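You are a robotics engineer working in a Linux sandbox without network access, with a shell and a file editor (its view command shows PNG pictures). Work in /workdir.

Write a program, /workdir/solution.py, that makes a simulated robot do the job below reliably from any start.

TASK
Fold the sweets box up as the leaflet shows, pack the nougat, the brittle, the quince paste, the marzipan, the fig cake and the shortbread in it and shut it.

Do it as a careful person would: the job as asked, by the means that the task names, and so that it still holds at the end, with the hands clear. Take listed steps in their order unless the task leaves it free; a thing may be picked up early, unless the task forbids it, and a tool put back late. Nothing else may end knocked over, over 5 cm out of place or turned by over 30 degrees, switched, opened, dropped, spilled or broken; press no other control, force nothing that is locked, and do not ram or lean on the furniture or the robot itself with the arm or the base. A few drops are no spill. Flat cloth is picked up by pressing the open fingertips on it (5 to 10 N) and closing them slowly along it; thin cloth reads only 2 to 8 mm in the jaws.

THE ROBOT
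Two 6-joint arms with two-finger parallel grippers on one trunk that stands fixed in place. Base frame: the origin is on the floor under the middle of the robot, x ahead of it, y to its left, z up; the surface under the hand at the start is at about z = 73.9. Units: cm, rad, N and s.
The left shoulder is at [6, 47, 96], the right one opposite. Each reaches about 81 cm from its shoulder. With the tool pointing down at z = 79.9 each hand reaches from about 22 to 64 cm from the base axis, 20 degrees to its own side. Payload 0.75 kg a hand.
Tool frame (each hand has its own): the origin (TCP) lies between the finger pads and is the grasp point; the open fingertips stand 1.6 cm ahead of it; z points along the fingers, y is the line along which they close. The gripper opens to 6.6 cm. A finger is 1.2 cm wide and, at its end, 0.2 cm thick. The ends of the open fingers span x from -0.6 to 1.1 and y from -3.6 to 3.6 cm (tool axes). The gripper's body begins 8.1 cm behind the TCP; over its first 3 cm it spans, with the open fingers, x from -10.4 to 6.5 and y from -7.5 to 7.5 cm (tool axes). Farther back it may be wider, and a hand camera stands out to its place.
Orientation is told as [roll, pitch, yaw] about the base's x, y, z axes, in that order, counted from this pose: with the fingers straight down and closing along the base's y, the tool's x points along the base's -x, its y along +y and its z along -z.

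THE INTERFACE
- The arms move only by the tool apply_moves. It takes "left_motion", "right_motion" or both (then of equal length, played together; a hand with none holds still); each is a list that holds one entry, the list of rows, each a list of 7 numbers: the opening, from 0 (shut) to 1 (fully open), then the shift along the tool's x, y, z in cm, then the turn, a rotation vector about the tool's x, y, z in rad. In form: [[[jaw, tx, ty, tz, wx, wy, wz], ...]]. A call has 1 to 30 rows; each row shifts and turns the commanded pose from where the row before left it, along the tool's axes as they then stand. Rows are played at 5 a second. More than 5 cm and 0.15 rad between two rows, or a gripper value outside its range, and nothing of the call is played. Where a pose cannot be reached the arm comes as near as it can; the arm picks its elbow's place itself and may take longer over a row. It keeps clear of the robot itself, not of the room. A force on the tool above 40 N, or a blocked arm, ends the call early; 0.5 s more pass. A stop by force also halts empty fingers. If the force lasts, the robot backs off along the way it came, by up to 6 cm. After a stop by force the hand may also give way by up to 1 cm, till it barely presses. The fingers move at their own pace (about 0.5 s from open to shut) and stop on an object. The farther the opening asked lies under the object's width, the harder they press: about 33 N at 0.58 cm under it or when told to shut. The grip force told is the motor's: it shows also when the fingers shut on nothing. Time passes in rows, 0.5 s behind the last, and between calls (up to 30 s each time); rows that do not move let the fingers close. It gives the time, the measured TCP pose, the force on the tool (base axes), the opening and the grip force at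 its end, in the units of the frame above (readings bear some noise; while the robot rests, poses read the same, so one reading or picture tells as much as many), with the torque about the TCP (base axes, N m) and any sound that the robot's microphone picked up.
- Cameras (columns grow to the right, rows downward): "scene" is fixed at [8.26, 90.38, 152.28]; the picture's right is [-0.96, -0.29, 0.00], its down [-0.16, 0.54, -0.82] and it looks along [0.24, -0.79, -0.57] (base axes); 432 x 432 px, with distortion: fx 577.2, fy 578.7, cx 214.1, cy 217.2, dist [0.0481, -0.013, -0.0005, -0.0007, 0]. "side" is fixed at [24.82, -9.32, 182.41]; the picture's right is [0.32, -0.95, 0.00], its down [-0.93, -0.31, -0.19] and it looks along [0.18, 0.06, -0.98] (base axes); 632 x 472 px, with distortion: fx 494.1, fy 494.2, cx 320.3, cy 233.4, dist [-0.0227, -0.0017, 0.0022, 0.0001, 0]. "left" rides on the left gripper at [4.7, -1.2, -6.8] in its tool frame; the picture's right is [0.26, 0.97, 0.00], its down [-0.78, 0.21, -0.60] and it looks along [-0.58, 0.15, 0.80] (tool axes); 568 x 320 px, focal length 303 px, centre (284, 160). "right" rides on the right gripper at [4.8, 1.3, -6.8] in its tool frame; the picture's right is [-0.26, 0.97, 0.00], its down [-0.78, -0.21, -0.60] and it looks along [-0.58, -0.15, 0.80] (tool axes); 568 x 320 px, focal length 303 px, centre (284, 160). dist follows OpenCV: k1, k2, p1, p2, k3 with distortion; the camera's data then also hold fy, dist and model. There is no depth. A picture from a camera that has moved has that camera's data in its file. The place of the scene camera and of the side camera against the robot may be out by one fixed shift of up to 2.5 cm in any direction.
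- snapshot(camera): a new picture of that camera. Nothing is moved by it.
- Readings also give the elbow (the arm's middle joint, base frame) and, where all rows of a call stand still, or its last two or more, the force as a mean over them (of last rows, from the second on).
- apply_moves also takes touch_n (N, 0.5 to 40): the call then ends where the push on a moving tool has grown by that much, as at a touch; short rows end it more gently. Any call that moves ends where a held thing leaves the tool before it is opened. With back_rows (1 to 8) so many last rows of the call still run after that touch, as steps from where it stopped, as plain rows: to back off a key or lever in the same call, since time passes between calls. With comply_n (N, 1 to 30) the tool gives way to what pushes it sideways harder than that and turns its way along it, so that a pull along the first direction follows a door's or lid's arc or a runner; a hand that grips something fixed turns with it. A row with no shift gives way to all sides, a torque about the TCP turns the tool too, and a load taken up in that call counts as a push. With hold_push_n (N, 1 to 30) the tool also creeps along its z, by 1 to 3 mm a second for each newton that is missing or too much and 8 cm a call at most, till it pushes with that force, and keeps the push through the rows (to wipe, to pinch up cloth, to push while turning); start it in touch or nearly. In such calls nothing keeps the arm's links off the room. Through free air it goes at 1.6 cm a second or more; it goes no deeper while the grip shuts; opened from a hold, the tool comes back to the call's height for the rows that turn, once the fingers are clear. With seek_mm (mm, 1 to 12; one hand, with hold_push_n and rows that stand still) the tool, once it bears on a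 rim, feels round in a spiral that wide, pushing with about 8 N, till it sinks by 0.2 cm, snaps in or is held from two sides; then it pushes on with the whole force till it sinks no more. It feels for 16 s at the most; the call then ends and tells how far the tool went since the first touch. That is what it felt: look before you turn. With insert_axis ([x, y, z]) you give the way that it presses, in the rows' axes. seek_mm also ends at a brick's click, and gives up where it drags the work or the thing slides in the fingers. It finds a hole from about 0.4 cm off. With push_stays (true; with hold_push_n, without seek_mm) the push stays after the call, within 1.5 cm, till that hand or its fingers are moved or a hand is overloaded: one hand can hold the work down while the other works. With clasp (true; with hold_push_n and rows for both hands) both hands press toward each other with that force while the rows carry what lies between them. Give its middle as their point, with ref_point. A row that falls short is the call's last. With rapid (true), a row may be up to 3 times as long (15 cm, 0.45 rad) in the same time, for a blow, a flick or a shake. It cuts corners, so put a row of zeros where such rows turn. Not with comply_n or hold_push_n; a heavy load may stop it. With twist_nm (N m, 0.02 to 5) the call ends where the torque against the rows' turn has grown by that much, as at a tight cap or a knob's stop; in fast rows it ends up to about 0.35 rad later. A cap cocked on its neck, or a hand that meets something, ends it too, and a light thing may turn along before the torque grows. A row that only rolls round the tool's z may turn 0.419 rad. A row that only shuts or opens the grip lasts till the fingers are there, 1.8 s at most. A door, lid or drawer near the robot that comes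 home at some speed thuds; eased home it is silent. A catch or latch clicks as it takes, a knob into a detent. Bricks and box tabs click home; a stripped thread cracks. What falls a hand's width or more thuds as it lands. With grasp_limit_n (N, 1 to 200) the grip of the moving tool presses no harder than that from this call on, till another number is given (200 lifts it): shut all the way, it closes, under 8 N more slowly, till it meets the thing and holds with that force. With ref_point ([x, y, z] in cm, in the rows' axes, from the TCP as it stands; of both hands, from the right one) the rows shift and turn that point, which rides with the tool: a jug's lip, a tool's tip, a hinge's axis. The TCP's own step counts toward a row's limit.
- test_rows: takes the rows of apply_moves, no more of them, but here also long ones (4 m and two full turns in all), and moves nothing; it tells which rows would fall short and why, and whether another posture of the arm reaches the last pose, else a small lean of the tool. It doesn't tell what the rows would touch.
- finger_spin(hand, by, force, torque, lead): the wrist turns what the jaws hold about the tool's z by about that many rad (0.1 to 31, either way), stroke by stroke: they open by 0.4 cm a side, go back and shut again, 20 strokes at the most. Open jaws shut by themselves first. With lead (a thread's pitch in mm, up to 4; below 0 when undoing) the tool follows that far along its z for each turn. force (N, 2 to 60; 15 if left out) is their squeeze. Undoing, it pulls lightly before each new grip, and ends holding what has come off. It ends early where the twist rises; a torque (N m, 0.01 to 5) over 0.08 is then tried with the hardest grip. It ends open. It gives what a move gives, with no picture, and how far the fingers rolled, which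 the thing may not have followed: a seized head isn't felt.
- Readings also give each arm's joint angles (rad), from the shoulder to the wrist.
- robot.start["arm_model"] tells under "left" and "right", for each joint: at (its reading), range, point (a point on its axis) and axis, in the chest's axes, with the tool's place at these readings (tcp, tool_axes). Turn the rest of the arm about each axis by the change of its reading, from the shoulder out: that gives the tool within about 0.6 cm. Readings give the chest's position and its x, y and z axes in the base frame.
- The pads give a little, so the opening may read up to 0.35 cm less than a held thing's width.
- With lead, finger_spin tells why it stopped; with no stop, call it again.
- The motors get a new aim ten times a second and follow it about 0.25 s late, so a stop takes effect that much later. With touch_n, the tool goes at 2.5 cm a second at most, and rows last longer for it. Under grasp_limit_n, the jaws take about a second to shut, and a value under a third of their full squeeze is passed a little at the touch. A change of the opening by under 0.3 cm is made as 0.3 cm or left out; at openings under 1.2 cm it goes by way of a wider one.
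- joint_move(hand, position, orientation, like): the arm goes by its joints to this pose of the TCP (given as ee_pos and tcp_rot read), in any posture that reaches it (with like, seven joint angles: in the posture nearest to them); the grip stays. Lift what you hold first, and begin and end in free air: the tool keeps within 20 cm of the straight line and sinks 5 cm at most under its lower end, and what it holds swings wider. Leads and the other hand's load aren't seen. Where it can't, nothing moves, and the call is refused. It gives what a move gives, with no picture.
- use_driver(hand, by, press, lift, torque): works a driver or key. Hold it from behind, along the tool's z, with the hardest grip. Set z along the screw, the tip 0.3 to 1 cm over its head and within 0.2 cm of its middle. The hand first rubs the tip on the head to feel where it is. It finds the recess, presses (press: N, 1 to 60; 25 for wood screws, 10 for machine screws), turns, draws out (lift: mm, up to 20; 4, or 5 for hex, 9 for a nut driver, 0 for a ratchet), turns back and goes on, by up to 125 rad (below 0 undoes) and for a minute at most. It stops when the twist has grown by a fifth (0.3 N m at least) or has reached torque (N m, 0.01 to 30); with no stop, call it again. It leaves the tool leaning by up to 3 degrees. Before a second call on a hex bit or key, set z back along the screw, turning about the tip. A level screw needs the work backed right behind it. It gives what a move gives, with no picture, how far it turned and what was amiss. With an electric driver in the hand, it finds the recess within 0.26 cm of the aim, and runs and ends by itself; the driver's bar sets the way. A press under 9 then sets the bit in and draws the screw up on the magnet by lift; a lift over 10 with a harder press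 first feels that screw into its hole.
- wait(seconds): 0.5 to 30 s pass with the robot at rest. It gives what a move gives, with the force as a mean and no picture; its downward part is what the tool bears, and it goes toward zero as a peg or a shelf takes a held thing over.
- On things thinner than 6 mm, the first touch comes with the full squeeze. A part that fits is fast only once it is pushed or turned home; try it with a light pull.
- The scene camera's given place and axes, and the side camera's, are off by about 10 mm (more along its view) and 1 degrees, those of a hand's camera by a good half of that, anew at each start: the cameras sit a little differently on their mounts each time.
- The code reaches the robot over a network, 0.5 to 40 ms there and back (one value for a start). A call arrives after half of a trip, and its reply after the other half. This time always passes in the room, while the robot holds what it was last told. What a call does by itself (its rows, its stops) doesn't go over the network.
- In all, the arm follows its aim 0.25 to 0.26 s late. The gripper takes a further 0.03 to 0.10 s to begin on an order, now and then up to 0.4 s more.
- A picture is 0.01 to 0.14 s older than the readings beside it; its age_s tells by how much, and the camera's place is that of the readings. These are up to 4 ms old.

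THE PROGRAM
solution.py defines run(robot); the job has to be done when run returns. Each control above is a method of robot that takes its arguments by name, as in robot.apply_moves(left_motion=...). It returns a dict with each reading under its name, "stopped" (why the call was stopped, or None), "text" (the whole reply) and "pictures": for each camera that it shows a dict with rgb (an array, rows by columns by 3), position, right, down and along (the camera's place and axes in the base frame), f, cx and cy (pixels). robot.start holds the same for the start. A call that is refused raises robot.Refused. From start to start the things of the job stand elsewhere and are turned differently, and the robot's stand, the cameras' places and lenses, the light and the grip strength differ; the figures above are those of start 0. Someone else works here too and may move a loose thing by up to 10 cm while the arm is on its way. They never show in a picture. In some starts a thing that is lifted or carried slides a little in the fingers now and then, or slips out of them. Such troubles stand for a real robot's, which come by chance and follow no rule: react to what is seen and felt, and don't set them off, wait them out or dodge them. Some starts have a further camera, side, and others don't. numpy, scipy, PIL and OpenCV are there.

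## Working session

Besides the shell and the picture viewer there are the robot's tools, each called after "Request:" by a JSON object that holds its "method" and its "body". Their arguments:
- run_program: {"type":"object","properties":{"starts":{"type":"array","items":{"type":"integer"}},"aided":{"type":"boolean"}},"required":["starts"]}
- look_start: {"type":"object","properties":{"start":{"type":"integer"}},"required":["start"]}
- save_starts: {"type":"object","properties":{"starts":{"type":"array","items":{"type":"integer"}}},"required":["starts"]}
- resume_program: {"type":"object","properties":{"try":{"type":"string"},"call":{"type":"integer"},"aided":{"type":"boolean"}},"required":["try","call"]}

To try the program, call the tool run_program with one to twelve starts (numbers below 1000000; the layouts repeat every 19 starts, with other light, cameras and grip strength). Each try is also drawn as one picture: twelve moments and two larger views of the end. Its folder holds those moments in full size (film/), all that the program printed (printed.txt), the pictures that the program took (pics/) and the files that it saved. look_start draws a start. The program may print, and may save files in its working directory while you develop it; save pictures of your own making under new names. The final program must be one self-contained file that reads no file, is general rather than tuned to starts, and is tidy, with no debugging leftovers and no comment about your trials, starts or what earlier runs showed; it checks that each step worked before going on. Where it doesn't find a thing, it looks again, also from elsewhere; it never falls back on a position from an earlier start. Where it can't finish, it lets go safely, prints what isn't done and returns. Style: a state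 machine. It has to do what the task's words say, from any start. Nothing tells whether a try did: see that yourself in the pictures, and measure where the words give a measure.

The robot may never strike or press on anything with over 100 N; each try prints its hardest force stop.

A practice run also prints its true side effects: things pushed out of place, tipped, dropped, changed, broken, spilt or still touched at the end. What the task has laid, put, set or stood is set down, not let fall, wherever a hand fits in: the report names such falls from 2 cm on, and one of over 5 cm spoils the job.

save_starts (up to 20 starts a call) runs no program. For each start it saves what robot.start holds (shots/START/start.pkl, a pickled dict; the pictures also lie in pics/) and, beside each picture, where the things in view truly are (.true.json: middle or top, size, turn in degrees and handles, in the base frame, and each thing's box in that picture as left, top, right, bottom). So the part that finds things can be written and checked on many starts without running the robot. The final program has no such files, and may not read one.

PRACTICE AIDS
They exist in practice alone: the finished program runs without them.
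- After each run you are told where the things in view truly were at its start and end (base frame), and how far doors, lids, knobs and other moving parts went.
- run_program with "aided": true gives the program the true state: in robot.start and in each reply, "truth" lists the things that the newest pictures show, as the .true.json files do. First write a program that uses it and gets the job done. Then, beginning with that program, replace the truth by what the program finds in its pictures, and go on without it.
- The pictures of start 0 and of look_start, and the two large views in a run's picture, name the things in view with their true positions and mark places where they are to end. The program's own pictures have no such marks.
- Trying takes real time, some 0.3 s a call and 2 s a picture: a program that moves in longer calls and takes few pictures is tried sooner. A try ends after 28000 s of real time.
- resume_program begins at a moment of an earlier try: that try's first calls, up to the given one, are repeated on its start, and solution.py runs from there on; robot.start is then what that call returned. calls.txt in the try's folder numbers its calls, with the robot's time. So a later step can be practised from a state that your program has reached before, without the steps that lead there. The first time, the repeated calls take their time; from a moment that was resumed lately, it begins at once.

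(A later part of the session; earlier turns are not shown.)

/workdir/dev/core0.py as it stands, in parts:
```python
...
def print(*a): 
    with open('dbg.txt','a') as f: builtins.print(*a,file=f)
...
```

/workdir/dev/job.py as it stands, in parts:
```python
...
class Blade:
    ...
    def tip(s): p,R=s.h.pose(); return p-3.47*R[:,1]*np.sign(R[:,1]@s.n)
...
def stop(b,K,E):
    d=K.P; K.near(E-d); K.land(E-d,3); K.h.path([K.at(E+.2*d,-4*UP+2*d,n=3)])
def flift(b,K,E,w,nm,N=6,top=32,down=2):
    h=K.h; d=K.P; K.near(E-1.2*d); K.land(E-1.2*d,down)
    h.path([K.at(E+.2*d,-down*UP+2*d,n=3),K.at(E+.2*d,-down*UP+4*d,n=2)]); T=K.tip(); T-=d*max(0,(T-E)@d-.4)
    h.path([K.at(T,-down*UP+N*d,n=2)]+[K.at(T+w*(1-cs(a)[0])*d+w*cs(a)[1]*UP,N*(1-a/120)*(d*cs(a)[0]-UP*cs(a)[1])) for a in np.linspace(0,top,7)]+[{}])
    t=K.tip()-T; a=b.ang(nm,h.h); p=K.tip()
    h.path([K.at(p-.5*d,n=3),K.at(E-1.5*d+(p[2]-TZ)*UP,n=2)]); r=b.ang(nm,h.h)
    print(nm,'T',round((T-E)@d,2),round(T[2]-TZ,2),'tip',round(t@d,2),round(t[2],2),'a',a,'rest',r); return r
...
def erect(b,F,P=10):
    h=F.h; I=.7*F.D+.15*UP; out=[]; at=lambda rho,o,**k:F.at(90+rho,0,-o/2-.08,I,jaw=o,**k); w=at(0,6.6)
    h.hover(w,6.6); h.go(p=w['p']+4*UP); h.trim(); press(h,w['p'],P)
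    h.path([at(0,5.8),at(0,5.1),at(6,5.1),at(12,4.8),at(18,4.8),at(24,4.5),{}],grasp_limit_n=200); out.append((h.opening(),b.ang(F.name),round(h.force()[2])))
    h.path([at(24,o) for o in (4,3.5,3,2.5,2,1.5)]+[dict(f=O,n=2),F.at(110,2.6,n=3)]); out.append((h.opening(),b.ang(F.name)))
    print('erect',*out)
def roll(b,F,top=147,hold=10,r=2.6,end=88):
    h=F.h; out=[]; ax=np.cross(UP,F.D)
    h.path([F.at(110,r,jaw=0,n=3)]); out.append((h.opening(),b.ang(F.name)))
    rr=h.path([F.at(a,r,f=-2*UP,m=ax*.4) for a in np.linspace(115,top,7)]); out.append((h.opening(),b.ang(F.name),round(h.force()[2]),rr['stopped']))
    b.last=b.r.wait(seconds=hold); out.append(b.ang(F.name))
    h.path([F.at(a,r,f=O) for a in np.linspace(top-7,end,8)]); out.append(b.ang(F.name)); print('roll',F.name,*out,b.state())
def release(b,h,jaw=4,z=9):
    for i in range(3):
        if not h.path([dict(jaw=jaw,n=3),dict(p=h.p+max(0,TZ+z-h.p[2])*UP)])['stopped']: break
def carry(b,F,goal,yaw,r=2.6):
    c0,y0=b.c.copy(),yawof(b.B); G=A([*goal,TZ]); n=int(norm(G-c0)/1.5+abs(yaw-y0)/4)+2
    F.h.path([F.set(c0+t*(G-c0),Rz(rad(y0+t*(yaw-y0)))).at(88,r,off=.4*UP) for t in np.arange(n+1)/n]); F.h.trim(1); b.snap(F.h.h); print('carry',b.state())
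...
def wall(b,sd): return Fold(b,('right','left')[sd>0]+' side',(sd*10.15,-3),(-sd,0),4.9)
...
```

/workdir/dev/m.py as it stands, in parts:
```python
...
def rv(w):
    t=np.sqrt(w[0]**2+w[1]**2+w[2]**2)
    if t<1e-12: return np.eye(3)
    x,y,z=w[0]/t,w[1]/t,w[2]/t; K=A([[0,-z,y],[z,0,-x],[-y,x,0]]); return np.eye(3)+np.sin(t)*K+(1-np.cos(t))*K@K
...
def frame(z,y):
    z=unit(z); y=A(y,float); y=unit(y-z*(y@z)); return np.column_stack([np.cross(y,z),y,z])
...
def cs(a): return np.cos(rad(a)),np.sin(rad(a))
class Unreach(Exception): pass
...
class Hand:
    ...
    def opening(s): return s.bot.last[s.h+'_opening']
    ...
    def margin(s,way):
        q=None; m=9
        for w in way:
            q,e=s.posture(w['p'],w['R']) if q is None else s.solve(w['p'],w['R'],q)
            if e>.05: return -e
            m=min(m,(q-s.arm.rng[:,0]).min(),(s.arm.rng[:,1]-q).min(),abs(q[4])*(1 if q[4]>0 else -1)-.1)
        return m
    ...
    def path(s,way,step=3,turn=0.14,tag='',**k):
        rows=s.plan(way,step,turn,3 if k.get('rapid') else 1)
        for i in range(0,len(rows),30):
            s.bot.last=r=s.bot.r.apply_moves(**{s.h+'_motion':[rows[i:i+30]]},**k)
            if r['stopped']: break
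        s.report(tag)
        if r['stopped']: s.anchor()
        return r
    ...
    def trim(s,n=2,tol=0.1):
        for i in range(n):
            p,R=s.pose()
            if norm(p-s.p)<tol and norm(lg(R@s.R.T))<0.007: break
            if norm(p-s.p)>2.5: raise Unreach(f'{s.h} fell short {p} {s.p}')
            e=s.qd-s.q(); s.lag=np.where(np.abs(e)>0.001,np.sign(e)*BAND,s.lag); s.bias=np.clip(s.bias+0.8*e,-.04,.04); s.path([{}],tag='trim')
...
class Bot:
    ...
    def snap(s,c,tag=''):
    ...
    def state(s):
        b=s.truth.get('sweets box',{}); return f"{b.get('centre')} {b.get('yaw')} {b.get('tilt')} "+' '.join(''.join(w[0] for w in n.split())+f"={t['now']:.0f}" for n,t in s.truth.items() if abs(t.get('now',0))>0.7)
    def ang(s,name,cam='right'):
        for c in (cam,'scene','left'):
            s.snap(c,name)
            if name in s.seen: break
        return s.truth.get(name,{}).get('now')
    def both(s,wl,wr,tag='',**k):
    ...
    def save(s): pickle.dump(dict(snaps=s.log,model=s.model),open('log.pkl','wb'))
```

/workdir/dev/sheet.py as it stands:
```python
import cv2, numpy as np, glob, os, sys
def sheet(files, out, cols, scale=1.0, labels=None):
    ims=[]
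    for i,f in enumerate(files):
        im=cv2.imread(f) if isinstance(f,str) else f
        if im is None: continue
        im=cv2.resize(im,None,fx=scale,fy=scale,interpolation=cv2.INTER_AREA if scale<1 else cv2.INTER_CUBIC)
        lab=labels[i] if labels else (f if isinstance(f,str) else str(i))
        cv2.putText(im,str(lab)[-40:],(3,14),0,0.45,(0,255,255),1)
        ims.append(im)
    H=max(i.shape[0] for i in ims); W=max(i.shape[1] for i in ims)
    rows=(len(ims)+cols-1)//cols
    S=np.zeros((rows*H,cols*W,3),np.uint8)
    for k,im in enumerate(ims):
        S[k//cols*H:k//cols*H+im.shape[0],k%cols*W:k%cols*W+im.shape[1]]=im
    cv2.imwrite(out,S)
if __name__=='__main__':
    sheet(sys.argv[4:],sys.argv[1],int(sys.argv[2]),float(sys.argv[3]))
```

```bash
cd /workdir; cat dev/show.py; cat runs/054_start17/dbg.txt | cut -c1-220 | tail -60; ls runs/054_start17 runs/054_start17/film
```

```text
import pickle,cv2,numpy as np,sys,glob,os
sys.path.insert(0,'/workdir/dev')
from sheet import sheet
# usage: show.py run|- cols scale idx[:x0,y0,x1,y1] ...
run=sys.argv[1]
run=max(glob.glob('/workdir/runs/*'),key=os.path.getmtime) if run=='-' else '/workdir/runs/'+run
L=pickle.load(open(run+'/log.pkl','rb'))['snaps']; ims=[];labs=[]
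for a in sys.argv[4:]:
    k,*c=a.split(':'); s=L[int(k)]; im=s['pic']['rgb'][:,:,::-1]
    if c: x0,y0,x1,y1=map(int,c[0].split(',')); im=im[y0:y1,x0:x1]
    ims.append((255*(im/255.)**0.75).astype(np.uint8)); labs.append(f"{k} {s['cam']} {s['tag']}")
sheet(ims,'/workdir/view/a.png',int(sys.argv[2]),float(sys.argv[3]),labs)
 31.9 l  [40.6 -7.  76.7] e [0.4 0.1 0.2] [-0.5 -0.2  0.5] F [-7. 12. 16.] 7 j 6.58 0.1
 34.2 r  [ 38.6 -46.2  74.4] e [-0.3 -0.9 -8.8] [-1.2  1.6  0.7] F [-1. -0.  1.] 7 j 6.54 0.1
 35.6 r jump [ 47.9 -32.8  82.9] e [-0.  -0.1 -0. ] [-0.1  0.4 -0.5] F [-5. -2.  1.] 8 j 6.54 0.0
 36.7 r  [ 47.9 -32.7  76.7] e [ 0. -0.  0.] [ 0.2  0.2 -0.3] F [2. 0. 2.] 9 j 6.54 0.1
 38.1 r  [ 47.8 -32.8  75.2] e [-0. -0.  0.] [ 0.1  0.5 -0.5] F [-3. -2.  8.] 8 j 6.5 0.0
 39.7 r  [ 47.9 -31.7  75.4] e [ 0.4 -0.3  0.2] [ 1.1  0.5 -2.8] F [  6. -10.  -1.] 13 j 6.59 0.7
 42.3 r  [ 47.7 -30.6  78.7] e [0.3 0.3 0.4] [ 2.2  0.6 -2.3] F [ 8. -6.  1.] 11 j 6.59 0.9
     snap 6 right left back ear [33.0, -22.8, 74.1] -165.0 0 lbe=36
 43.9 r  [ 47.9 -33.   78.6] e [-0.1  0.   0.1] [-0.1  0.4  0.1] F [ 3.  1. -2.] 6 j 6.54 0.0
     snap 7 right left back ear [33.1, -23.0, 74.1] -165.0 0 lbe=13
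 45.0 r  [ 49.  -33.2  77.8] e [ 0.  -0.1  0. ] [-0.4  0.2  0. ] F [-5.  1.  2.] 8 j 6.54 0.0
 45.8 r trim [ 49.  -33.1  77.7] e [ 0.1  0.1 -0. ] [0.2 0.  0.1] F [2. 1. 1.] 8 j 6.54 0.0
 46.5 r trim [ 48.8 -33.1  77.6] e [-0.1  0.  -0.1] [0.2 0.2 0.3] F [ 6.  1. -2.] 8 j 6.54 0.0
 47.9 r  [ 48.9 -33.2  76.3] e [-0. -0.  0.] [-0.2  0.3  0. ] F [-7.  0.  6.] 7 j 6.5 0.1
 49.6 r  [ 47.6 -29.   76.4] e [-0.2 -0.  -0.3] [ 0.5  0.8 -0.3] F [ 6.  1. -4.] 8 j 6.56 0.1
 51.1 l  [39.8 -6.6 76.7] e [-0.1 -0.2  0.1] [-0.  -0.3 -0.2] F [ 2. -6. -2.] -4 j 6.54 0.1
 51.1 r  [ 47.4 -28.9  78.5] e [-0.3 -0.3 -0.5] [-0.1  1.  -0.3] F [ 3. -0. -4.] -2 j 6.56 0.0
     snap 8 left  [32.8, -22.8, 74.9] -165.0 4 bw=-2 lbe=29
 52.5 l  [ 41.5 -10.5  76.6] e [ 0.2  0.2 -0.1] [0.  0.2 0.2] F [-4.  8.  7.] -3 j 6.59 0.2
 54.5 r  [ 48.8 -34.3  81.8] e [-0.2  0.1 -0.4] [-0.2  0.5 -0. ] F [ 1.  0. -3.] 4 j 6.54 0.0
 55.2 r  [ 48.8 -34.4  83.5] e [-0.2  0.  -0.4] [-0.1  0.6 -0.1] F [ 0.  0. -3.] 5 j 6.54 0.0
 57.6 r jump [ 34.2 -18.5  83.9] e [ 0.  -0.2 -0. ] [-0.1  0.1 -0.1] F [ 5.  3. -1.] 4 j 6.54 0.2
 58.5 r  [ 34.1 -18.5  78.4] e [-0.1 -0.2  0. ] [0.1 0.1 0.2] F [1. 0. 2.] 4 j 6.54 0.0
 59.3 r trim [ 34.3 -18.5  78.3] e [ 0.1 -0.2 -0.1] [-0.2  0.  -0.5] F [-3. -2.  1.] 3 j 6.54 0.1
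 60.0 r trim [ 34.2 -18.2  78.4] e [0.  0.1 0. ] [ 0.1  0.1 -0.2] F [-0. -0. -3.] 3 j 6.54 0.0
 61.4 r  [ 34.2 -18.3  74.3] e [-0.  0. -0.] [-0.3 -0.2  0.3] F [-1. -1. 12.] 2 j 6.56 0.2
 62.3 r  [ 34.2 -18.3  74.3] e [-0.  0. -0.] [-1.  -0.7  0.7] F [ 1.  3. 22.] 2 j 6.54 0.1
     snap 9 left  [32.8, -24.0, 74.0] -165.0 0 lfe=21 lbe=29
 64.1 l  [ 44.2 -14.2  76.5] e [-0.1  0.  -0.2] [-0.6  1.   0.5] F [-8. 14.  5.] 26 j 6.59 0.0
     snap 10 left left side [32.8, -24.6, 74.0] -168.0 0 ls=4 lfe=43 lbe=29
 65.7 l  [ 44.1 -14.2  76.5] e [ 0.1  0.3 -2. ] [-0.5  2.3  1.3] F [ 16. -11. -14.] 25 j 6.59 0.1
     snap 11 left left side [32.8, -24.6, 74.0] -168.0 0 ls=5 lfe=42 lbe=29
 66.7 l  [ 43.1 -14.4  76.5] e [-0.2  0.3 -3. ] [-0.1  2.9  1.3] F [ 20. -15. -14.] 25 j 6.58 0.1
     snap 12 left left side [32.8, -24.6, 74.0] -168.0 0 ls=3 lfe=43 lbe=29
 69.5 l  [40.8  0.6 86.4] e [ 0.  -0.  -0.3] [-0.3  0.2  0. ] F [ 2. -4. -4.] 24 j 6.59 0.0
     snap 13 left left side [32.8, -24.7, 74.0] -169.0 0 lfe=47 lbe=29
 70.7 r  [ 34.1 -18.3  82.7] e [-0.1  0.  -0.2] [-0.   0.1 -0. ] F [ 0.  0. -3.] -3 j 6.54 0.0
     snap 14 right  [32.7, -24.8, 74.1] -168.0 0 lfe=47 lbe=29
 73.6 r jump [ 45.7 -24.8  83.9] e [-0.2  0.3 -0. ] [0.1 0.4 0.3] F [-5. -3. -1.] -2 j 6.54 0.1
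 74.5 r  [ 45.7 -24.9  78.2] e [-0.1  0.2 -0. ] [0.1 0.1 0.3] F [1. 1. 1.] -2 j 6.54 0.0
 75.3 r trim [ 45.8 -24.9  78.1] e [-0.1  0.2 -0.1] [ 0.1 -0.   0.2] F [-3. -1.  1.] -3 j 6.54 0.2
 76.0 r trim [ 45.9 -25.   78.3] e [0.  0.  0.1] [-0.2  0.1 -0.3] F [-1. -1. -2.] -4 j 6.54 0.0
 77.3 r  [ 45.8 -25.2  74.2] e [-0.1 -0.2 -0. ] [-0.2  0.1 -0.3] F [ 1. -1.  9.] -3 j 6.54 0.0
 78.3 r  [ 45.8 -25.2  74.2] e [-0.1 -0.2 -0. ] [-0.1  0.1 -0.4] F [-2. -1. 14.] -2 j 6.54 0.0
 80.7 r  [ 44.6 -25.7  75.1] e [-0.1 -0.3 -0. ] [ 0.1  0.8 -1.9] F [5. 2. 3.] -2 j 4.35 0.1
     snap 15 right left side [32.5, -24.8, 74.0] -169.0 0 lfe=47 lbe=15
 83.6 r  [ 42.5 -25.8  76.6] e [0.1 0.  0.1] [-0.   0.  -0.3] F [ 0.  0. -5.] -2 j 1.47 0.0
     snap 16 right left side [32.6, -24.8, 74.1] -169.0 0 lfe=47 lbe=15
 84.8 r  [ 42.6 -25.7  76.7] e [0.2 0.1 0.2] [ 0.   0.1 -0.3] F [-0.  0. -3.] -3 j 0.0 19.6
     snap 17 right left side [32.6, -24.8, 74.1] -169.0 0 lfe=47 lbe=15
 86.9 r  [ 41.4 -26.1  75.7] e [ 0.3 -0.   0.2] [ 0.3 -0.3 -0.4] F [1. 1. 2.] -2 j 0.0 19.8
     snap 18 right left side [32.6, -24.8, 74.1] -169.0 0 lfe=47 lbe=15
     snap 19 right left side [32.6, -24.8, 74.0] -169.0 0 lfe=47 lbe=15
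100.1 r  [ 43.4 -25.7  76.7] e [ 0.  -0.1  0.1] [ 0.2 -0.4 -0.4] F [-4. -3.  1.] -2 j 0.0 19.6
     snap 20 right left side [32.6, -24.8, 74.1] -169.0 0 lfe=47 lbe=15
103.1 r  [ 52.2 -25.2  77.1] e [-0.1 -0.2  0.1] [ 0.   0.3 -0.3] F [-6. -2.  1.] 0 j 0.0 19.5
103.9 r trim [ 52.4 -25.2  77.2] e [ 0.2 -0.2  0.1] [-0.2 -0.1 -0.2] F [-4. -2.  1.] 0 j 0.0 19.9
     snap 21 right  [32.6, -24.8, 74.1] -169.0 0 lfe=47 lbe=15
     snap 22 scene  [32.6, -24.8, 74.1] -169.0 0 lfe=47 lbe=15
     snap 23 right  [32.6, -24.8, 74.1] -169.0 0 lfe=47 lbe=15
runs/054_start17:
calls.txt
dbg.txt
film
film.png
log.pkl
pics
printed.txt
solution.py

runs/054_start17/film:
00_0s.png
01_6s.png
02_15s.png
03_25s.png
04_31s.png
05_42s.png
06_48s.png
07_60s.png
08_71s.png
09_84s.png
10_103s.png
11_104s.png
```

```bash
cd /workdir; python3 dev/show.py 054_start17 2 1.5 8 9 10 11 12 13
```

```text
(no output)
```

View /workdir/view/a.png

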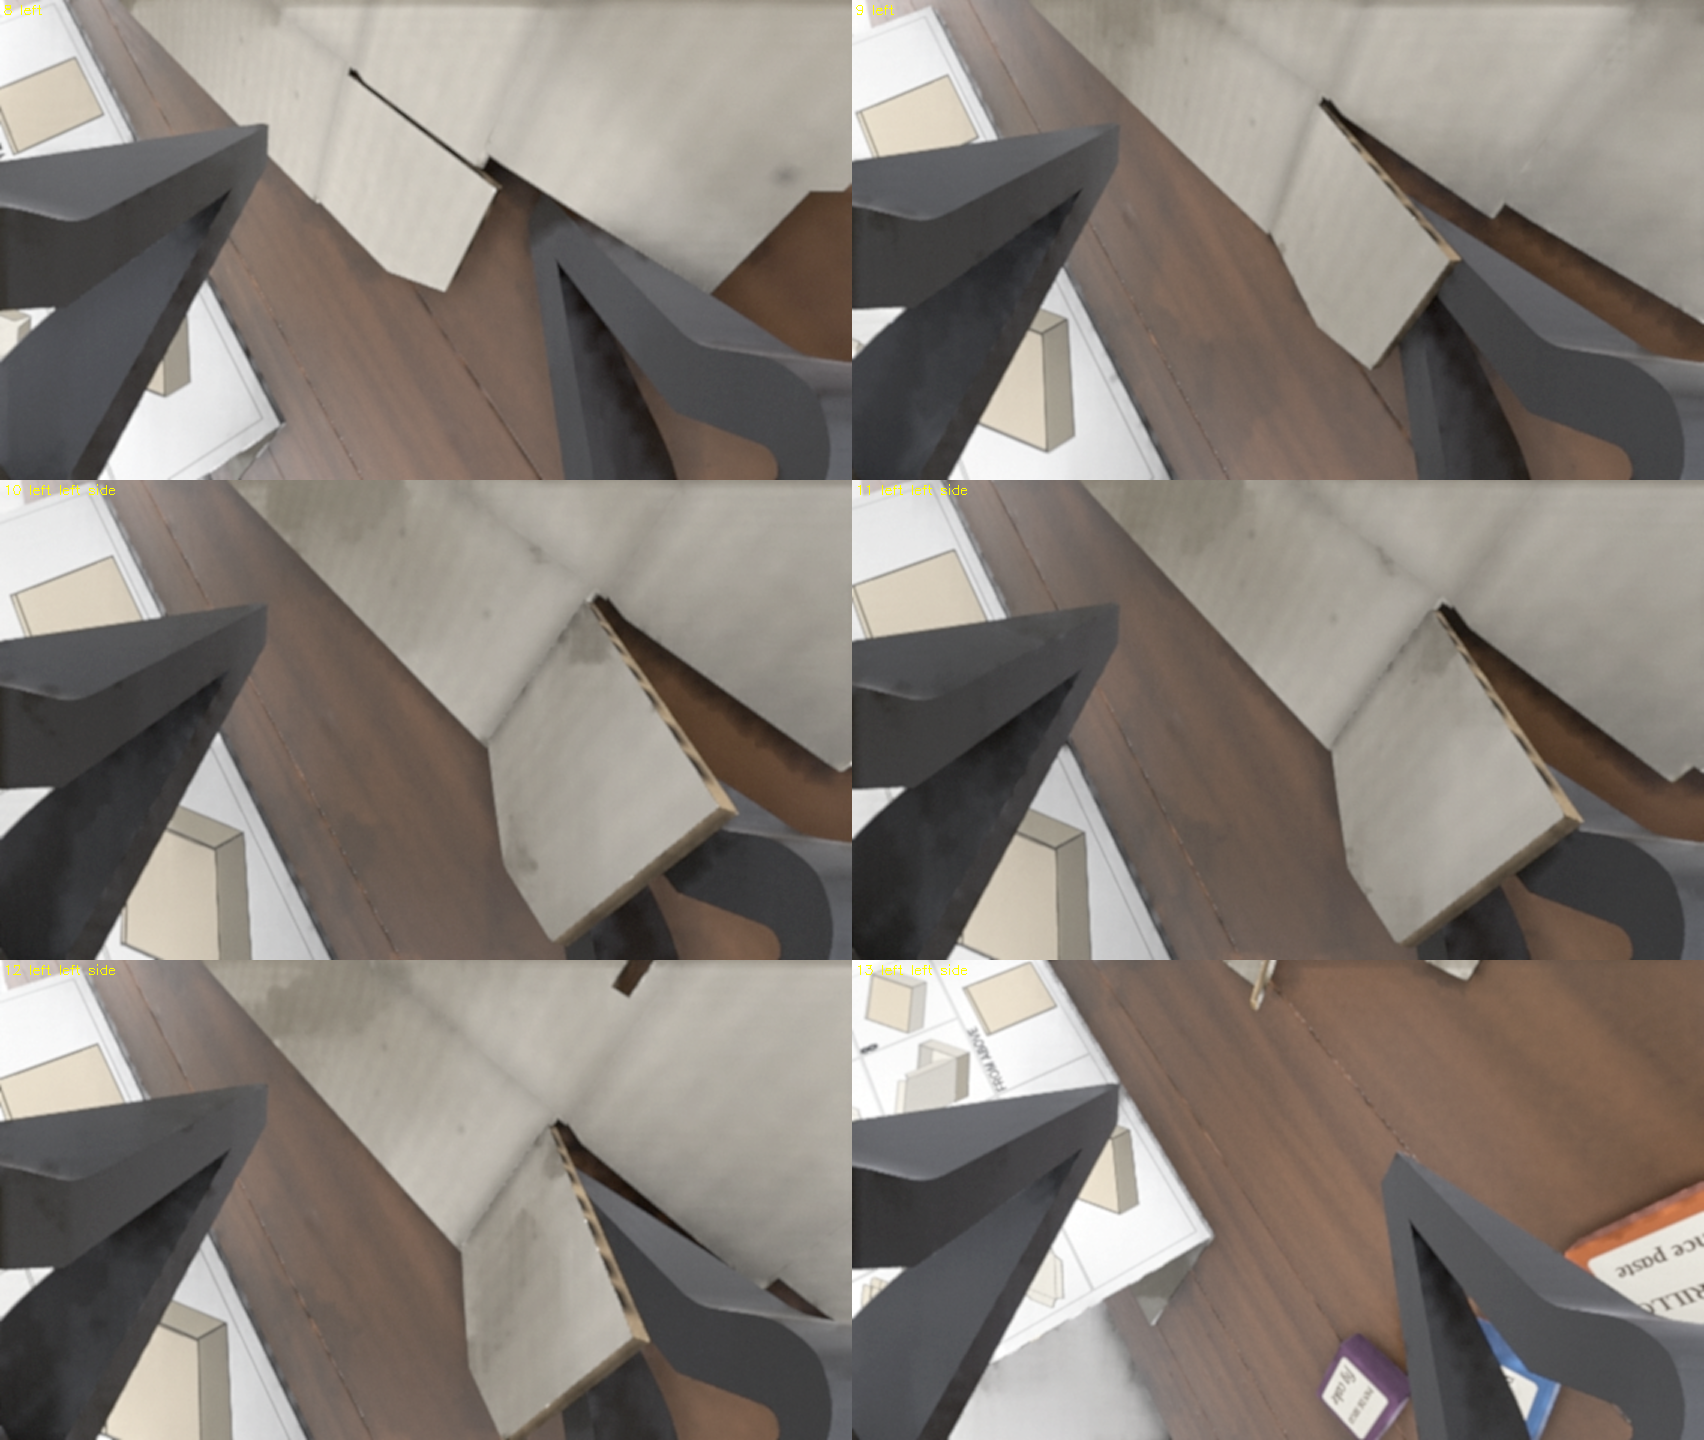

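```bash
cd /workdir
cat runs/054_start17/calls.txt | sed -n 1,45p | cut -c1-100; cat dev/stub.py; cat dev/last.sh; cat dev/blankfit.py | head -40
```

```text
1 0.1 s snapshot
2 0.1 s snapshot
3 2.1 s joint_move
4 3.2 s apply_moves
5 4.8 s joint_move
6 6.0 s apply_moves
7 6.8 s apply_moves
8 7.5 s apply_moves
9 8.3 s apply_moves
10 9.0 s apply_moves
11 13.2 s apply_moves
12 14.6 s apply_moves
13 14.6 s snapshot
14 14.6 s snapshot
15 16.0 s joint_move
16 17.0 s joint_move
17 18.2 s apply_moves
18 18.9 s apply_moves
19 19.7 s apply_moves
20 20.4 s apply_moves
21 21.1 s apply_moves
22 23.6 s apply_moves
23 25.0 s apply_moves
24 25.0 s snapshot
25 25.0 s snapshot
26 27.0 s joint_move
27 28.0 s apply_moves
28 28.7 s apply_moves
29 29.5 s apply_moves
30 30.8 s apply_moves
31 31.9 s apply_moves
32 34.2 s apply_moves
33 35.6 s joint_move
34 36.7 s apply_moves
35 38.1 s apply_moves
36 39.7 s apply_moves
37 42.3 s apply_moves
38 42.3 s snapshot
39 43.9 s apply_moves
40 43.9 s snapshot
41 45.0 s apply_moves
42 45.8 s apply_moves
43 46.5 s apply_moves
44 47.9 s apply_moves
45 49.6 s apply_moves
import sys; sys.path.insert(0,'/workdir/dev')
from m import *
import m as _m
_m.dbg=lambda *a:None
class _R: pass
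def stub(n=14,c=(40,-20),yaw=0):
    r=_R(); r.start=pickle.load(open(f'/workdir/shots/{n}/start.pkl','rb')); b=Bot(r,n); b.c=A([*c,TZ]); b.B=Rz(rad(yaw)); return b
def show(h,way,tag=''):
    q=None
    for w in way:
        q,e=h.posture(w['p'],w['R']) if q is None else h.solve(w['p'],w['R'],q)
        body=A([w['p']+w['R']@[x,y,z] for x,y in ((-10.4,-2.5),(-10.4,2.5),(6.5,-2.5),(6.5,2.5),(0,7.5),(0,-7.5)) for z in (-9.7,-12.7)])
        print(tag,w['p'].round(1),deg(q).round(0),round(e,2),'minx',body[body[:,0].argmin()].round(1),'minz',round(body[:,2].min()-TZ,1))
R=$(ls -dt /workdir/runs/* | head -1); cut -c1-190 $R/dbg.txt
import pickle,cv2,numpy as np,sys
sys.path.insert(0,'/workdir/dev')
from core0 import Rof,rv,lg,A,unit,Rz,Arm,IDX
from scipy.optimize import least_squares
from scipy.ndimage import map_coordinates
from sheet import sheet
np.set_printoptions(precision=2,suppress=True,linewidth=200)
mounts=pickle.load(open('/workdir/dev/mounts.pkl','rb'))
# half outline (u>0), card on the left when walking along; each row: start, end
SEG=A([[0,20.3,4.0,20.3],[4.2,20.65,7.2,20.65],[7.6,20.3,9.85,20.3],[9.85,20.3,9.85,15.9],
 [10.5,15.75,13.9,15.75],[13.9,15.75,14.9,13.9],[14.9,13.9,14.9,10.1],[15.05,9.8,15.05,-9.8],[14.9,-10.1,14.9,-13.5],[14.9,-13.5,13.9,-15.4],[13.9,-15.4,10.5,-15.4],
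 [10.2,-15.8,11.6,-16.6],[11.6,-16.6,13.0,-18.4],[13.0,-18.4,13.8,-20.3],[13.8,-20.5,13.8,-32.3],[13.8,-32.3,9.9,-33.7],[9.2,-34.6,8.1,-38.5],[8.1,-38.5,0,-38.5],
 [7.5,9.3,4.0,9.3],[4.0,9.75,7.5,9.75],[10.2,15.0,10.2,10.2],[10.5,10.2,10.5,15.0],[10.1,-10.2,10.1,-15.0],[10.5,-15.0,10.5,-10.2]])
SEG[18]=[4.0,9.3,7.5,9.3]; SEG[19]=[7.5,9.75,4.0,9.75]
def samples(SEG,step=0.5):
    out=[]
    for k,s in enumerate(SEG):
        L=np.hypot(*(s[2:]-s[:2])); n=max(2,int(L/step))
        for t in (np.arange(n)+.5)/n:
            for sg in(1,-1): out.append((k,t,sg))
    return A(out)
SM=samples(SEG); K=SM[:,0].astype(int)
def pts(SEG):
    s=SEG[K]; p=s[:,:2]+SM[:,1:2]*(s[:,2:]-s[:,:2]); d=s[:,2:]-s[:,:2]; n=np.c_[-d[:,1],d[:,0]]/np.linalg.norm(d,axis=1)[:,None]
    m=np.c_[SM[:,2],np.ones(len(SM))]
    return np.c_[p*m,0*K],np.c_[n*m,0*K]
def proj(pos,R,P,f=303.4):
    q=(P-pos)@R.T; return q[:,:2]/np.maximum(q[:,2:],.5)*f+[283.5,159.5]
def fmask(mt,o):
    M=np.zeros((320,568),np.uint8)
    for sg in(-1,1):
        V=A([[-.5,0,1.6],[.5,0,1.6],[.5,.17,1.6],[-3,.6,-5.5],[1.9,3.4,-5.5],[2.4,0.5,-5.5],[-3,3.4,-5.5],[2,2,-3],[2.8,3.4,-4.5]]); V[:,1]=sg*(V[:,1]+o/2)
        cv2.fillConvexPoly(M,cv2.convexHull(proj(*mt,V).astype(np.int32)),1)
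    return cv2.dilate(M,np.ones((7,7)))
def search(im,M,pos,R,P,N,rng):
    uv=proj(pos,R,P); T=np.cross(N,[0,0,1]); t=proj(pos,R,P+T*.1)-uv; n=np.c_[t[:,1],-t[:,0]]; n/=np.linalg.norm(n,axis=1)[:,None]+1e-9
    n*=np.sign(((proj(pos,R,P+N*.1)-uv)*n).sum(1))[:,None]
    ts=np.arange(-rng,rng+.1,.5); X=uv[:,None]+ts[None,:,None]*n[:,None]
    pr=map_coordinates(im,[X[...,1],X[...,0]],order=1,mode='nearest'); bad=map_coordinates(M,[X[...,1],X[...,0]],order=0,cval=1)
    g=-np.gradient(pr,axis=1)*(bad==0); i=np.argmax(g[:,1:-1]*(1-0.3*np.abs(ts[1:-1])/rng),1)+1; r=np.arange(len(P))
```

```bash
cd /workdir; cat >> dev/job.py <<'EOF'
def raise_ear(b,sd):
    nm=('right','left')[sd>0]+' back ear'; V=b.B[:,1]; KL=Blade(b.L,-V,48); stop(b,KL,b.W(sd*13,15.77,0)); K=Blade(b.R,V,22)
    for i in range(3):
        if flift(b,K,b.W(sd*12.5,-15.45,0),5.6,nm)>4: break
    else: raise Unreach('ear')
    W=lambda v,h:b.W(sd*12.5,v,K.z+h)
    b.R.path([K.at(W(-16.7,.1),n=3),K.at(W(-16.7,0),-UP,n=2),K.at(W(-14.5,.1),1.5*V,n=2),K.at(W(-12.2,.6),2*V,n=2),K.at(W(-10.9,2.6),3*V,n=3),K.at(W(-10,3.5),3*V,n=2),{}]); a=b.ang(nm)
    b.both([KL.at(KL.tip()+2*V+UP,n=2),KL.at(KL.tip()+8*V+9*UP)],[K.at(W(-15,4)),K.at(W(-17,7))]); r=b.ang(nm); print('scoop',a,r,b.state()); return r
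def spanner(b,sd,eps,top=60,hold=2):
    h=b.R; U,V=b.B[:,0],b.B[:,1]; H=b.W(sd*10.15,0,.15); nm=('right','left')[sd>0]+' side'; out=[]
    def at(a,e,s,sg,**k):
        Q=rv(-sd*V*rad(a)); d=-V*cs(e)[0]+UP*cs(e)[1]
        return dict(p=H+Q@(sd*2.5*U-9.85*V+s*d),R=Q@frame(-d,sg*U),**k)
    e=min(eps+10,75); sg=max((1,-1),key=lambda g:h.margin([at(0,e,7,g),at(0,e,1,g),at(0,80,1,g),at(30,80,1,g),at(top,80,1,g)])-.5*(at(0,e,1,g)['R'][2,0]>0)); 
    h.path([at(0,e,7.5,sg,jaw=6.6),at(0,e,4,sg)]); h.trim(); h.path([at(0,e,1.1,sg,n=2),dict(jaw=0,n=3)]); out.append((h.opening(),b.ang(nm),b.state()))
    ax=-sd*V; h.path([at(0,80,1.1,sg)]+[at(a,80,1.1,sg,f=-2*UP,m=ax*.3*a/top) for a in np.linspace(7,top,8)]+[dict(n=5*hold)]); out.append((h.opening(),b.ang(nm),b.state()))
    h.path([at(a,80,1.1,sg,f=O) for a in np.linspace(top-7,22,5)]); out.append(b.ang(nm))
    for i in range(2): h.path([dict(jaw=6.6,n=2),at(22,70,7,sg)])
    r=b.ang(nm); print('spanner',sg,*out,r,b.state()); return r
EOF
cat > solution.py <<'EOF'
import sys; sys.path.insert(0,'/workdir/dev')
from job import *
def run(robot):
    b=Bot(robot,17); b.snap('scene'); b.snap('right')
    try:
        r=spanner(b,1,raise_ear(b,1))
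        if r<12: raise Unreach('side')
        F=wall(b,1); erect(b,F); roll(b,F); carry(b,F,(42,-22),0); release(b,b.R); b.snap('right')
        r=spanner(b,-1,raise_ear(b,-1))
        if r<12: raise Unreach('side')
        F=wall(b,-1); erect(b,F); roll(b,F,hold=30); release(b,b.R)
    except (Unreach,robot.Refused) as e: print('FAIL',e)
    finally: b.snap('scene'); b.snap('right'); print(b.state()); b.save()
EOF
```

```text
(no output)
```

Request:
{"method": "resume_program", "body": {"try": "054_start17", "call": 25, "aided": true}}

```text
start 17: the program ran to its end; ended at 161 s after 110 calls; force stops 6, the hardest at 56 N; side effects: none; picture: runs/055_start17/film.png
truly, at the start (base frame, cm): sweets box middle [41.2, -15.1, 74.0], turned -179.0 degrees; nougat middle [28.4, 10.8, 74.8], turned 5.0 degrees; sweets box inside top [41.2, -15.3, 74.2], turned -179.0 degrees; brittle middle [29.3, 21.3, 74.8], turned -24.0 degrees; quince paste middle [39.0, 9.9, 74.8], turned -4.0 degrees; marzipan middle [40.4, 23.0, 74.8], turned -30.0 degrees; fig cake middle [56.7, 9.2, 74.8], turned 20.0 degrees; shortbread middle [48.5, 11.5, 74.8], turned 36.0 degrees; sweets box inner wall middle [40.9, 3.0, 74.0], turned to 0.0 degrees (shut 90.0, open 0.0); sweets box right side middle [28.6, -15.4, 74.0], turned to 0.0 degrees (shut 90.0, open 0.0); sweets box wall top middle [40.9, 0.3, 74.0], turned to -0.0 degrees (shut 90.0, open 0.0); sweets box right front ear middle [28.4, -2.6, 74.0], turned to -0.0 degrees (shut 90.0, open 0.0); sweets box front wall middle [41.0, -2.5, 74.0], turned to -0.0 degrees (shut 90.0, open 0.0); sweets box right back ear middle [28.8, -27.9, 74.0], turned to 0.0 degrees (shut 90.0, open 0.0);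 sweets box back wall middle [41.4, -27.8, 74.0], turned to -0.0 degrees (shut 90.0, open 0.0); sweets box left side middle [53.8, -14.9, 74.0], turned to 0.0 degrees (shut 90.0, open 0.0)
truly, at the end (base frame, cm): sweets box middle [41.2, -20.6, 74.1], turned 177.0 degrees; nougat middle [28.4, 10.8, 74.8], turned 5.0 degrees; brittle middle [29.3, 21.3, 74.8], turned -24.0 degrees; quince paste middle [39.0, 9.9, 74.8], turned -4.0 degrees; marzipan middle [40.4, 23.0, 74.8], turned -30.0 degrees; fig cake middle [56.7, 9.2, 74.8], turned 20.0 degrees; shortbread middle [48.5, 11.5, 74.8], turned 36.0 degrees; sweets box right back ear middle [28.0, -32.4, 74.7], turned to 13.6 degrees (shut 90.0, open 0.0); sweets box back wall middle [40.6, -33.2, 74.1], turned to -0.0 degrees (shut 90.0, open 0.0); sweets box right side middle [28.6, -19.9, 74.1], turned to -0.0 degrees (shut 90.0, open 0.0); sweets box right lid wing middle [28.4, -45.0, 74.1], turned to 0.1 degrees (shut 90.0, open 0.0); sweets box right front ear middle [29.3, -7.2, 74.1], turned to 0.4 degrees (shut 90.0, open 0.0); sweets box lid middle [40.0, -45.3, 74.0], turned to 0.0 degrees (shut 90.0, open 0.0); sweets box inner wall middle [42.1, -2.4, 74.1], turned to 0.0 degrees (shut 90.0, open 0.0); sweets box wall top middle [42.0, -5.2, 74.1], turned to -0.0 degrees (shut 90.0, open 0.0); sweets box front wall middle [41.8, -8.0, 74.1], turned to 0.1 degrees (shut 90.0, open 0.0)
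truly, parts that move: sweets box inner wall turns from 90 (shut) to 0 (open) degrees: 0 at the start, 0 to 0.1 on the way, 0 at the end; sweets box right side turns from 90 (shut) to 0 (open) degrees: 0 at the start, 0 to 0.4 on the way, -0 at the end; sweets box wall top turns from 90 (shut) to 0 (open) degrees: -0 at the start, -0.1 to 0.2 on the way, -0 at the end; sweets box right front ear turns from 90 (shut) to 0 (open) degrees: -0 at the start, -0 to 0.6 on the way, 0.4 at the end; sweets box front wall turns from 90 (shut) to 0 (open) degrees: -0 at the start, -0 to 0.6 on the way, 0.1 at the end; sweets box right back ear turns from 90 (shut) to 0 (open) degrees: 0 at the start, 0 to 33.8 on the way, 13.6 at the end; sweets box back wall turns from 90 (shut) to 0 (open) degrees: -0 at the start, -2.2 to 0.2 on the way, -0 at the end; sweets box left side turns from 90 (shut) to 0 (open) degrees: 0 at the start, 0 to 93.6 on the way, 54.2 at the end
left back ear T 0.03 0.1 tip 1.36 3.57 a 39.8 rest 15.4
scoop 119.7 60.4 [32.4, -23.5, 74.1] -163.0 0 lbe=60
spanner 1 (4.24, 0.2, '[32.3, -23.5, 74.0] -163.0 0 lbe=60') (4.24, 60.2, '[32.3, -23.6, 74.1] -161.0 0 lbe=71 ls=60') 24.1 24.1 [32.4, -22.8, 74.1] -164.0 0 lbe=60 ls=24
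erect (4.58, 45.2, 3) (1.68, 63.6)
roll left side (1.12, 75.4) (2.03, 93.6, 21, None) 93.4 80.9 [32.2, -22.9, 74.0] -162.0 0 lbe=60 ls=81
carry [41.4, -21.6, 74.0] -179.0 0 lbe=60 ls=83
right back ear T -1.13 0.06 tip 1.78 3.34 a 0.8 rest 0.8
right back ear T 0.0 0.06 tip 0.4 3.26 a 0.7 rest 0.7
right back ear T -1.11 0.06 tip 2.12 3.16 a 33.8 rest 12.4
scoop 14.4 13.6 [41.2, -20.6, 74.1] 177.0 0 lbe=60 ls=54 rbe=14
spanner 1 (6.54, -0.0, '[41.2, -20.6, 74.1] 177.0 0 lbe=60 ls=54 rbe=14') (0.0, -0.0, '[41.2, -20.6, 74.0] 177.0 0 lbe=60 ls=54 rbe=14') -0.0 -0.0 [41.2, -20.6, 74.1] 177.0 0 lbe=60 ls=54 rbe=14
FAIL side
[41.2, -20.6, 74.1] 177.0 0 lbe=60 ls=54 rbe=14
```

```bash
cd /workdir; bash dev/last.sh | grep -v trim | sed -n '12,140p' | cut -c1-230
```

```text
 41.1 r  [ 47.9 -31.5  75.4] e [ 0.4 -0.1  0.2] [ 1.2  0.3 -2.4] F [  8. -10.  -3.] 11 j 6.59 0.1
 43.7 r  [ 47.9 -30.1  79. ] e [0.4 0.6 0.7] [ 2.4 -0.2 -1.9] F [ 7. -5.  1.] 10 j 6.59 0.0
     snap 2 right left back ear [32.3, -23.3, 74.0] -162.0 0 lbe=40
 45.3 r  [ 47.9 -32.8  78.8] e [-0.   0.2 -0. ] [-0.1  0.  -0. ] F [ 6.  1. -3.] 7 j 6.59 0.0
     snap 3 right left back ear [32.4, -23.5, 74.1] -163.0 0 lbe=15
 48.9 r  [ 45.7 -24.7  79. ] e [-0.6  1.7  0.2] [ 1.9  1.6 -0.6] F [ 0. -1. -3.] 6 j 6.59 0.0
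     snap 4 right left back ear [32.4, -23.5, 74.1] -163.0 0 lbe=120
 50.6 l  [37.9  0.  85.6] e [ 0.1 -0.2 -0. ] [-0.5 -0.2 -0.2] F [ 2. -4. -2.] -4 j 6.59 0.0
 50.6 r  [ 48.3 -32.8  82.2] e [-0.1  0.3 -0.2] [ 0.   0.3 -0.1] F [ 1. -0. -4.] -2 j 6.59 0.1
     snap 5 right left back ear [32.4, -23.5, 74.1] -163.0 0 lbe=60
 54.0 r  [ 47.9 -30.5  78. ] e [0.2 0.1 0.2] [ 0.2 -0.4  0.1] F [ 0. -0.  2.] -4 j 6.59 0.1
 57.0 r  [ 47.5 -29.6  75.2] e [-0.   0.   0.1] [ 0.2  0.2 -0.2] F [ 1. -0.  4.] -3 j 4.24 25.0
     snap 6 right left side [32.3, -23.5, 74.0] -163.0 0 lbe=60
 62.2 r  [ 45.4 -30.   76.8] e [0.  0.1 0. ] [-0.5 -0.   0.4] F [2. 0. 3.] -3 j 4.24 25.4
     snap 7 right left side [32.3, -23.6, 74.1] -161.0 0 lbe=71 ls=60
 64.1 r  [ 46.8 -29.3  76.2] e [-0.   0.3  0.3] [ 1.3 -1.7 -1. ] F [-4. -1.  1.] -3 j 4.24 25.1
     snap 8 right left side [32.5, -22.7, 74.1] -164.0 0 lbe=68 ls=24
 66.2 r  [ 45.3 -32.2  81.3] e [-0.2  0.1  0.2] [ 0.6 -1.9 -0.1] F [ 4.  1. -4.] -2 j 6.59 0.1
 67.4 r  [ 45.2 -32.2  81.3] e [-0.3  0.1  0.2] [ 0.8 -1.8  0.2] F [ 3.  0. -2.] -2 j 6.59 0.0
     snap 9 right left side [32.4, -22.8, 74.1] -164.0 0 lbe=60 ls=24
 68.2 r  [ 45.1 -32.4  83.9] e [-0.4 -0.1  0. ] [ 0.5 -1.9 -0.5] F [ 0.  1. -4.] -1 j 6.59 0.0
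 70.3 r jump [ 45.4 -22.   84. ] e [-0.2  0.   0.1] [ 0.1  0.1 -0.4] F [-5. -4. -0.] -2 j 6.59 0.1
 71.3 r  [ 45.5 -22.   78.3] e [-0.1  0.1  0.1] [ 0.1 -0.1 -0.1] F [-0.  1.  1.] -2 j 6.59 0.0
 74.1 r  [ 45.5 -22.   74.2] e [-0.  0. -0.] [-0.1 -0.1  0.1] F [2. 1. 9.] -1 j 6.59 0.1
 75.0 r  [ 45.6 -22.   74.2] e [-0.  0. -0.] [-0.1 -0.1  0.1] F [ 2.  0. 15.] -1 j 6.59 0.2
 77.0 r  [ 44.4 -22.6  75.2] e [ 0.  -0.2  0. ] [ 0.2  0.8 -2.2] F [4. 3. 3.] -2 j 4.58 1.1
     snap 10 right left side [32.0, -23.0, 74.0] -164.0 0 lbe=60 ls=45
 80.3 r  [ 42.4 -23.1  76.7] e [ 0.3 -0.1  0.2] [-0.  -0.  -0.2] F [ 3.  2. -2.] -1 j 1.68 8.4
     snap 11 right left side [30.1, -23.6, 74.1] -164.0 0 lbe=60 ls=64
 81.7 r  [ 42.5 -22.9  77.2] e [0.4 0.2 0.7] [-0.  -0.7  0.3] F [-1. -1.  4.] -2 j 1.12 22.8
     snap 12 right left side [30.8, -23.3, 74.0] -163.0 0 lbe=60 ls=75
 84.3 r  [ 42.4 -23.   77.4] e [1.5 0.5 1.9] [ 1.4 -3.2 -0.4] F [ 3. -0. 21.] -2 j 2.03 25.5
     snap 13 right left side [31.7, -22.8, 74.1] -165.0 0 bw=-2 lbe=60 ls=94
     snap 14 right left side [31.6, -22.8, 74.1] -165.0 0 bw=-2 lbe=60 ls=93
 97.5 r  [ 43.3 -22.3  77.6] e [0.3 0.5 0.9] [ 0.6 -0.8  0.8] F [-4. -2. 12.] 0 j 0.3 24.5
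     snap 15 right left side [32.2, -22.9, 74.0] -162.0 0 lbe=60 ls=81
100.9 r  [ 52.  -24.2  77.6] e [-0.2  0.8  0.5] [ 0.5 -0.   0.3] F [-8. -2.  8.] -1 j 0.22 24.9
     snap 16 right  [41.4, -21.6, 74.0] -179.0 0 lbe=60 ls=83
104.3 r  [ 52.3 -25.6  82.1] e [ 0.1 -0.6 -0.8] [-0.9  0.5 -0.5] F [-0.  0. -2.] 0 j 3.95 0.1
     snap 17 right  [40.9, -21.7, 74.1] -180.0 0 lbe=60 ls=54
105.2 l jump [27.6 -7.4 83.3] e [-0.3 -0.2  0.4] [-0.4 -0.4 -0.9] F [-2.  3.  2.] -3 j 6.59 0.1
106.2 l  [27.8 -7.4 78.5] e [-0.1 -0.2  0.5] [-0.5 -0.3 -0.4] F [-0.  4.  3.] -3 j 6.59 0.2
109.0 l  [28.  -7.3 76.7] e [ 0.1 -0.   0.2] [-0.5 -0.  -0.2] F [-4.  6. 11.] -3 j 6.56 0.1
110.2 l  [28.5 -8.1 76.6] e [0.6 0.3 0.2] [0.1 0.6 0.7] F [-5. 15. 16.] -2 j 6.56 0.1
111.1 r  [ 52.4 -25.6  82.3] e [ 0.2 -0.6 -0.6] [-0.8  0.2 -0.8] F [ 3.  1. -2.] 13 j 6.54 0.1
113.3 r jump [ 28.8 -35.4  83. ] e [ 0.4 -0.3  0.1] [-0.4 -0.5 -0.6] F [ 4. -0. -2.] 12 j 6.54 0.1
114.4 r  [ 28.8 -35.5  76.8] e [ 0.4 -0.3  0.1] [-0.3 -0.6 -0.4] F [1. 0. 2.] 12 j 6.54 0.0
117.2 r  [ 28.4 -35.2  75.2] e [-0. -0.  0.] [-0.1 -0.2  0.1] F [-3. -4. 18.] 11 j 6.48 0.0
118.6 r  [ 28.7 -35.1  75.3] e [ 0.3 -1.3  0.1] [-0.1  0.9 -5. ] F [-2. -1.  6.] 7 j 6.54 0.1 stopped in row 5 (right hand): the force on the tool passed its limit at 45 N (the readings are 
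121.2 r  [ 28.4 -33.3  78.7] e [0.  0.9 0.4] [ 1.  -0.2 -0.1] F [ 0. -0. -4.] 0 j 6.54 0.1
     snap 18 right right back ear [41.0, -21.5, 74.1] 180.0 0 lbe=60 ls=54 rbe=1
122.8 r  [ 28.5 -35.2  78.8] e [0.1 0.3 0.2] [-0.1 -1.4  1. ] F [ 4.  1. -3.] 0 j 6.54 0.1
     snap 19 right right back ear [41.0, -21.5, 74.1] 180.0 0 lbe=60 ls=54 rbe=1
123.5 r  [ 28.4 -34.8  76.8] e [-0.   0.1  0.1] [-0.2 -0.9  0.9] F [-0. -1.  3.] 0 j 6.54 0.1
126.4 r  [ 28.4 -34.9  75.2] e [ 0.  -0.1  0. ] [-0.  -0.  -0.3] F [-2. -3. 17.] 1 j 6.45 0.0
127.9 r  [ 28.5 -33.6  75.3] e [ 0.2 -0.2  0.1] [ 0.1  0.5 -2.4] F [-1.  0.  1.] 1 j 6.54 0.0 stopped in row 5 (right hand): the force on the tool passed its limit at 52 N (the readings are 
130.5 r  [ 28.7 -33.3  78.6] e [ 0.3 -0.5  0.3] [ 0.8  0.8 -4.3] F [-1. -1. -4.] 0 j 6.54 0.1
     snap 20 right right back ear [41.0, -21.3, 74.1] 179.0 0 lbe=60 ls=54
132.1 r  [ 28.7 -36.   78.8] e [ 0.4 -0.9  0.2] [ 0.   0.1 -3.2] F [ 3.  2. -3.] 0 j 6.54 0.0
     snap 21 right right back ear [41.0, -21.3, 74.1] 179.0 0 lbe=60 ls=54
132.8 r  [ 28.6 -35.7  76.9] e [ 0.3 -1.1  0.2] [-0.1  0.2 -3. ] F [1. 1. 3.] 0 j 6.54 0.0
135.7 r  [ 28.4 -34.5  75.3] e [ 0.2 -0.   0.1] [ 0.2 -0.1 -0. ] F [-5. -3. 13.] 0 j 6.53 0.0
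137.1 r  [ 28.8 -34.5  75.3] e [ 0.5 -1.3  0.1] [ 0.2  1.  -5.1] F [-1. -2.  7.] 1 j 6.54 0.0 stopped in row 5 (right hand): the force on the tool passed its limit at 42 N (the readings are 
139.6 r  [ 28.4 -32.3  78.5] e [-0.   1.2  0.3] [ 1.4 -0.6  1.2] F [-0. -5. -2.] 3 j 6.59 1.3
     snap 22 right right back ear [41.3, -21.1, 74.1] 178.0 0 lbe=60 ls=54 rbe=34
141.3 r  [ 28.1 -33.7  78.6] e [-0.2  1.2  0.1] [ 0.4 -1.   3.3] F [ 3.  0. -4.] 0 j 6.54 0.0
     snap 23 right right back ear [41.2, -21.2, 74.1] 179.0 0 lbe=60 ls=54 rbe=12
143.5 r  [ 28.8 -33.1  75.3] e [ 0.3 -5.3 -3.5] [ 0.1 -0.5 -0.6] F [2. 1. 2.] 0 j 6.53 0.1 stopped in row 9 (right hand): the force on the tool passed its limit at 56 N (the readings are fro
     snap 24 right right back ear [41.2, -21.2, 74.0] 179.0 0 lbe=60 ls=54 rbe=14
145.3 l  [30.1  0.4 86.5] e [1.2 0.5 0.8] [-0.5 -0.1  1.2] F [ 3. -4. -3.] -4 j 6.59 0.1
145.3 r  [ 28.  -33.6  82.5] e [-0.4  1.2  0.2] [ 0.5 -0.2  2.4] F [-1.  1. -4.] -3 j 6.54 0.1
     snap 25 right right back ear [41.2, -20.6, 74.1] 177.0 0 lbe=60 ls=54 rbe=14
148.8 r  [ 28.7 -35.8  78.6] e [ 0.8 -2.3  2.9] [ -3.8 -12.6  10.6] F [-1.  0.  6.] 1 j 6.54 0.0 stopped in row 15 (right hand): the force on the tool passed its limit at 48 N (the readings 
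149.8 r  [ 29.6 -35.7  78.5] e [ 1.6 -4.9  4. ] [ -4.4 -11.7   7.2] F [-0.  2.  8.] 0 j 6.54 0.1 stopped in row 3 (right hand): the force on the tool passed its limit at 51 N (the readings a
     snap 26 right right side [41.2, -20.6, 74.1] 177.0 0 lbe=60 ls=54 rbe=14
155.5 r  [ 29.4 -29.1  76.4] e [-0.9  1.  -0.4] [ 0.7 -0.3  2.5] F [-5. -2.  4.] 0 j 0.0 18.9
     snap 27 right right side [41.2, -20.6, 74.0] 177.0 0 lbe=60 ls=54 rbe=14
157.1 r  [ 28.  -29.   75.8] e [-0.7  1.  -0.2] [ 0.7 -0.4  3.2] F [ 3.  1. -3.] 0 j 0.0 19.8
     snap 28 right right side [41.2, -20.6, 74.1] 177.0 0 lbe=60 ls=54 rbe=14
159.3 r  [ 30.2 -31.   81. ] e [-0.5  1.3 -0.1] [ 1.  -1.2  3.3] F [ 2.  1. -4.] -1 j 6.54 0.0
160.4 r  [ 30.1 -31.   81. ] e [-0.5  1.3 -0. ] [ 1.1 -1.1  3.3] F [ 2.  1. -3.] 0 j 6.54 0.1
     snap 29 right right side [41.2, -20.6, 74.1] 177.0 0 lbe=60 ls=54 rbe=14
     snap 30 scene  [41.2, -20.6, 74.1] 177.0 0 lbe=60 ls=54 rbe=14
     snap 31 right  [41.2, -20.6, 74.1] 177.0 0 lbe=60 ls=54 rbe=14
```

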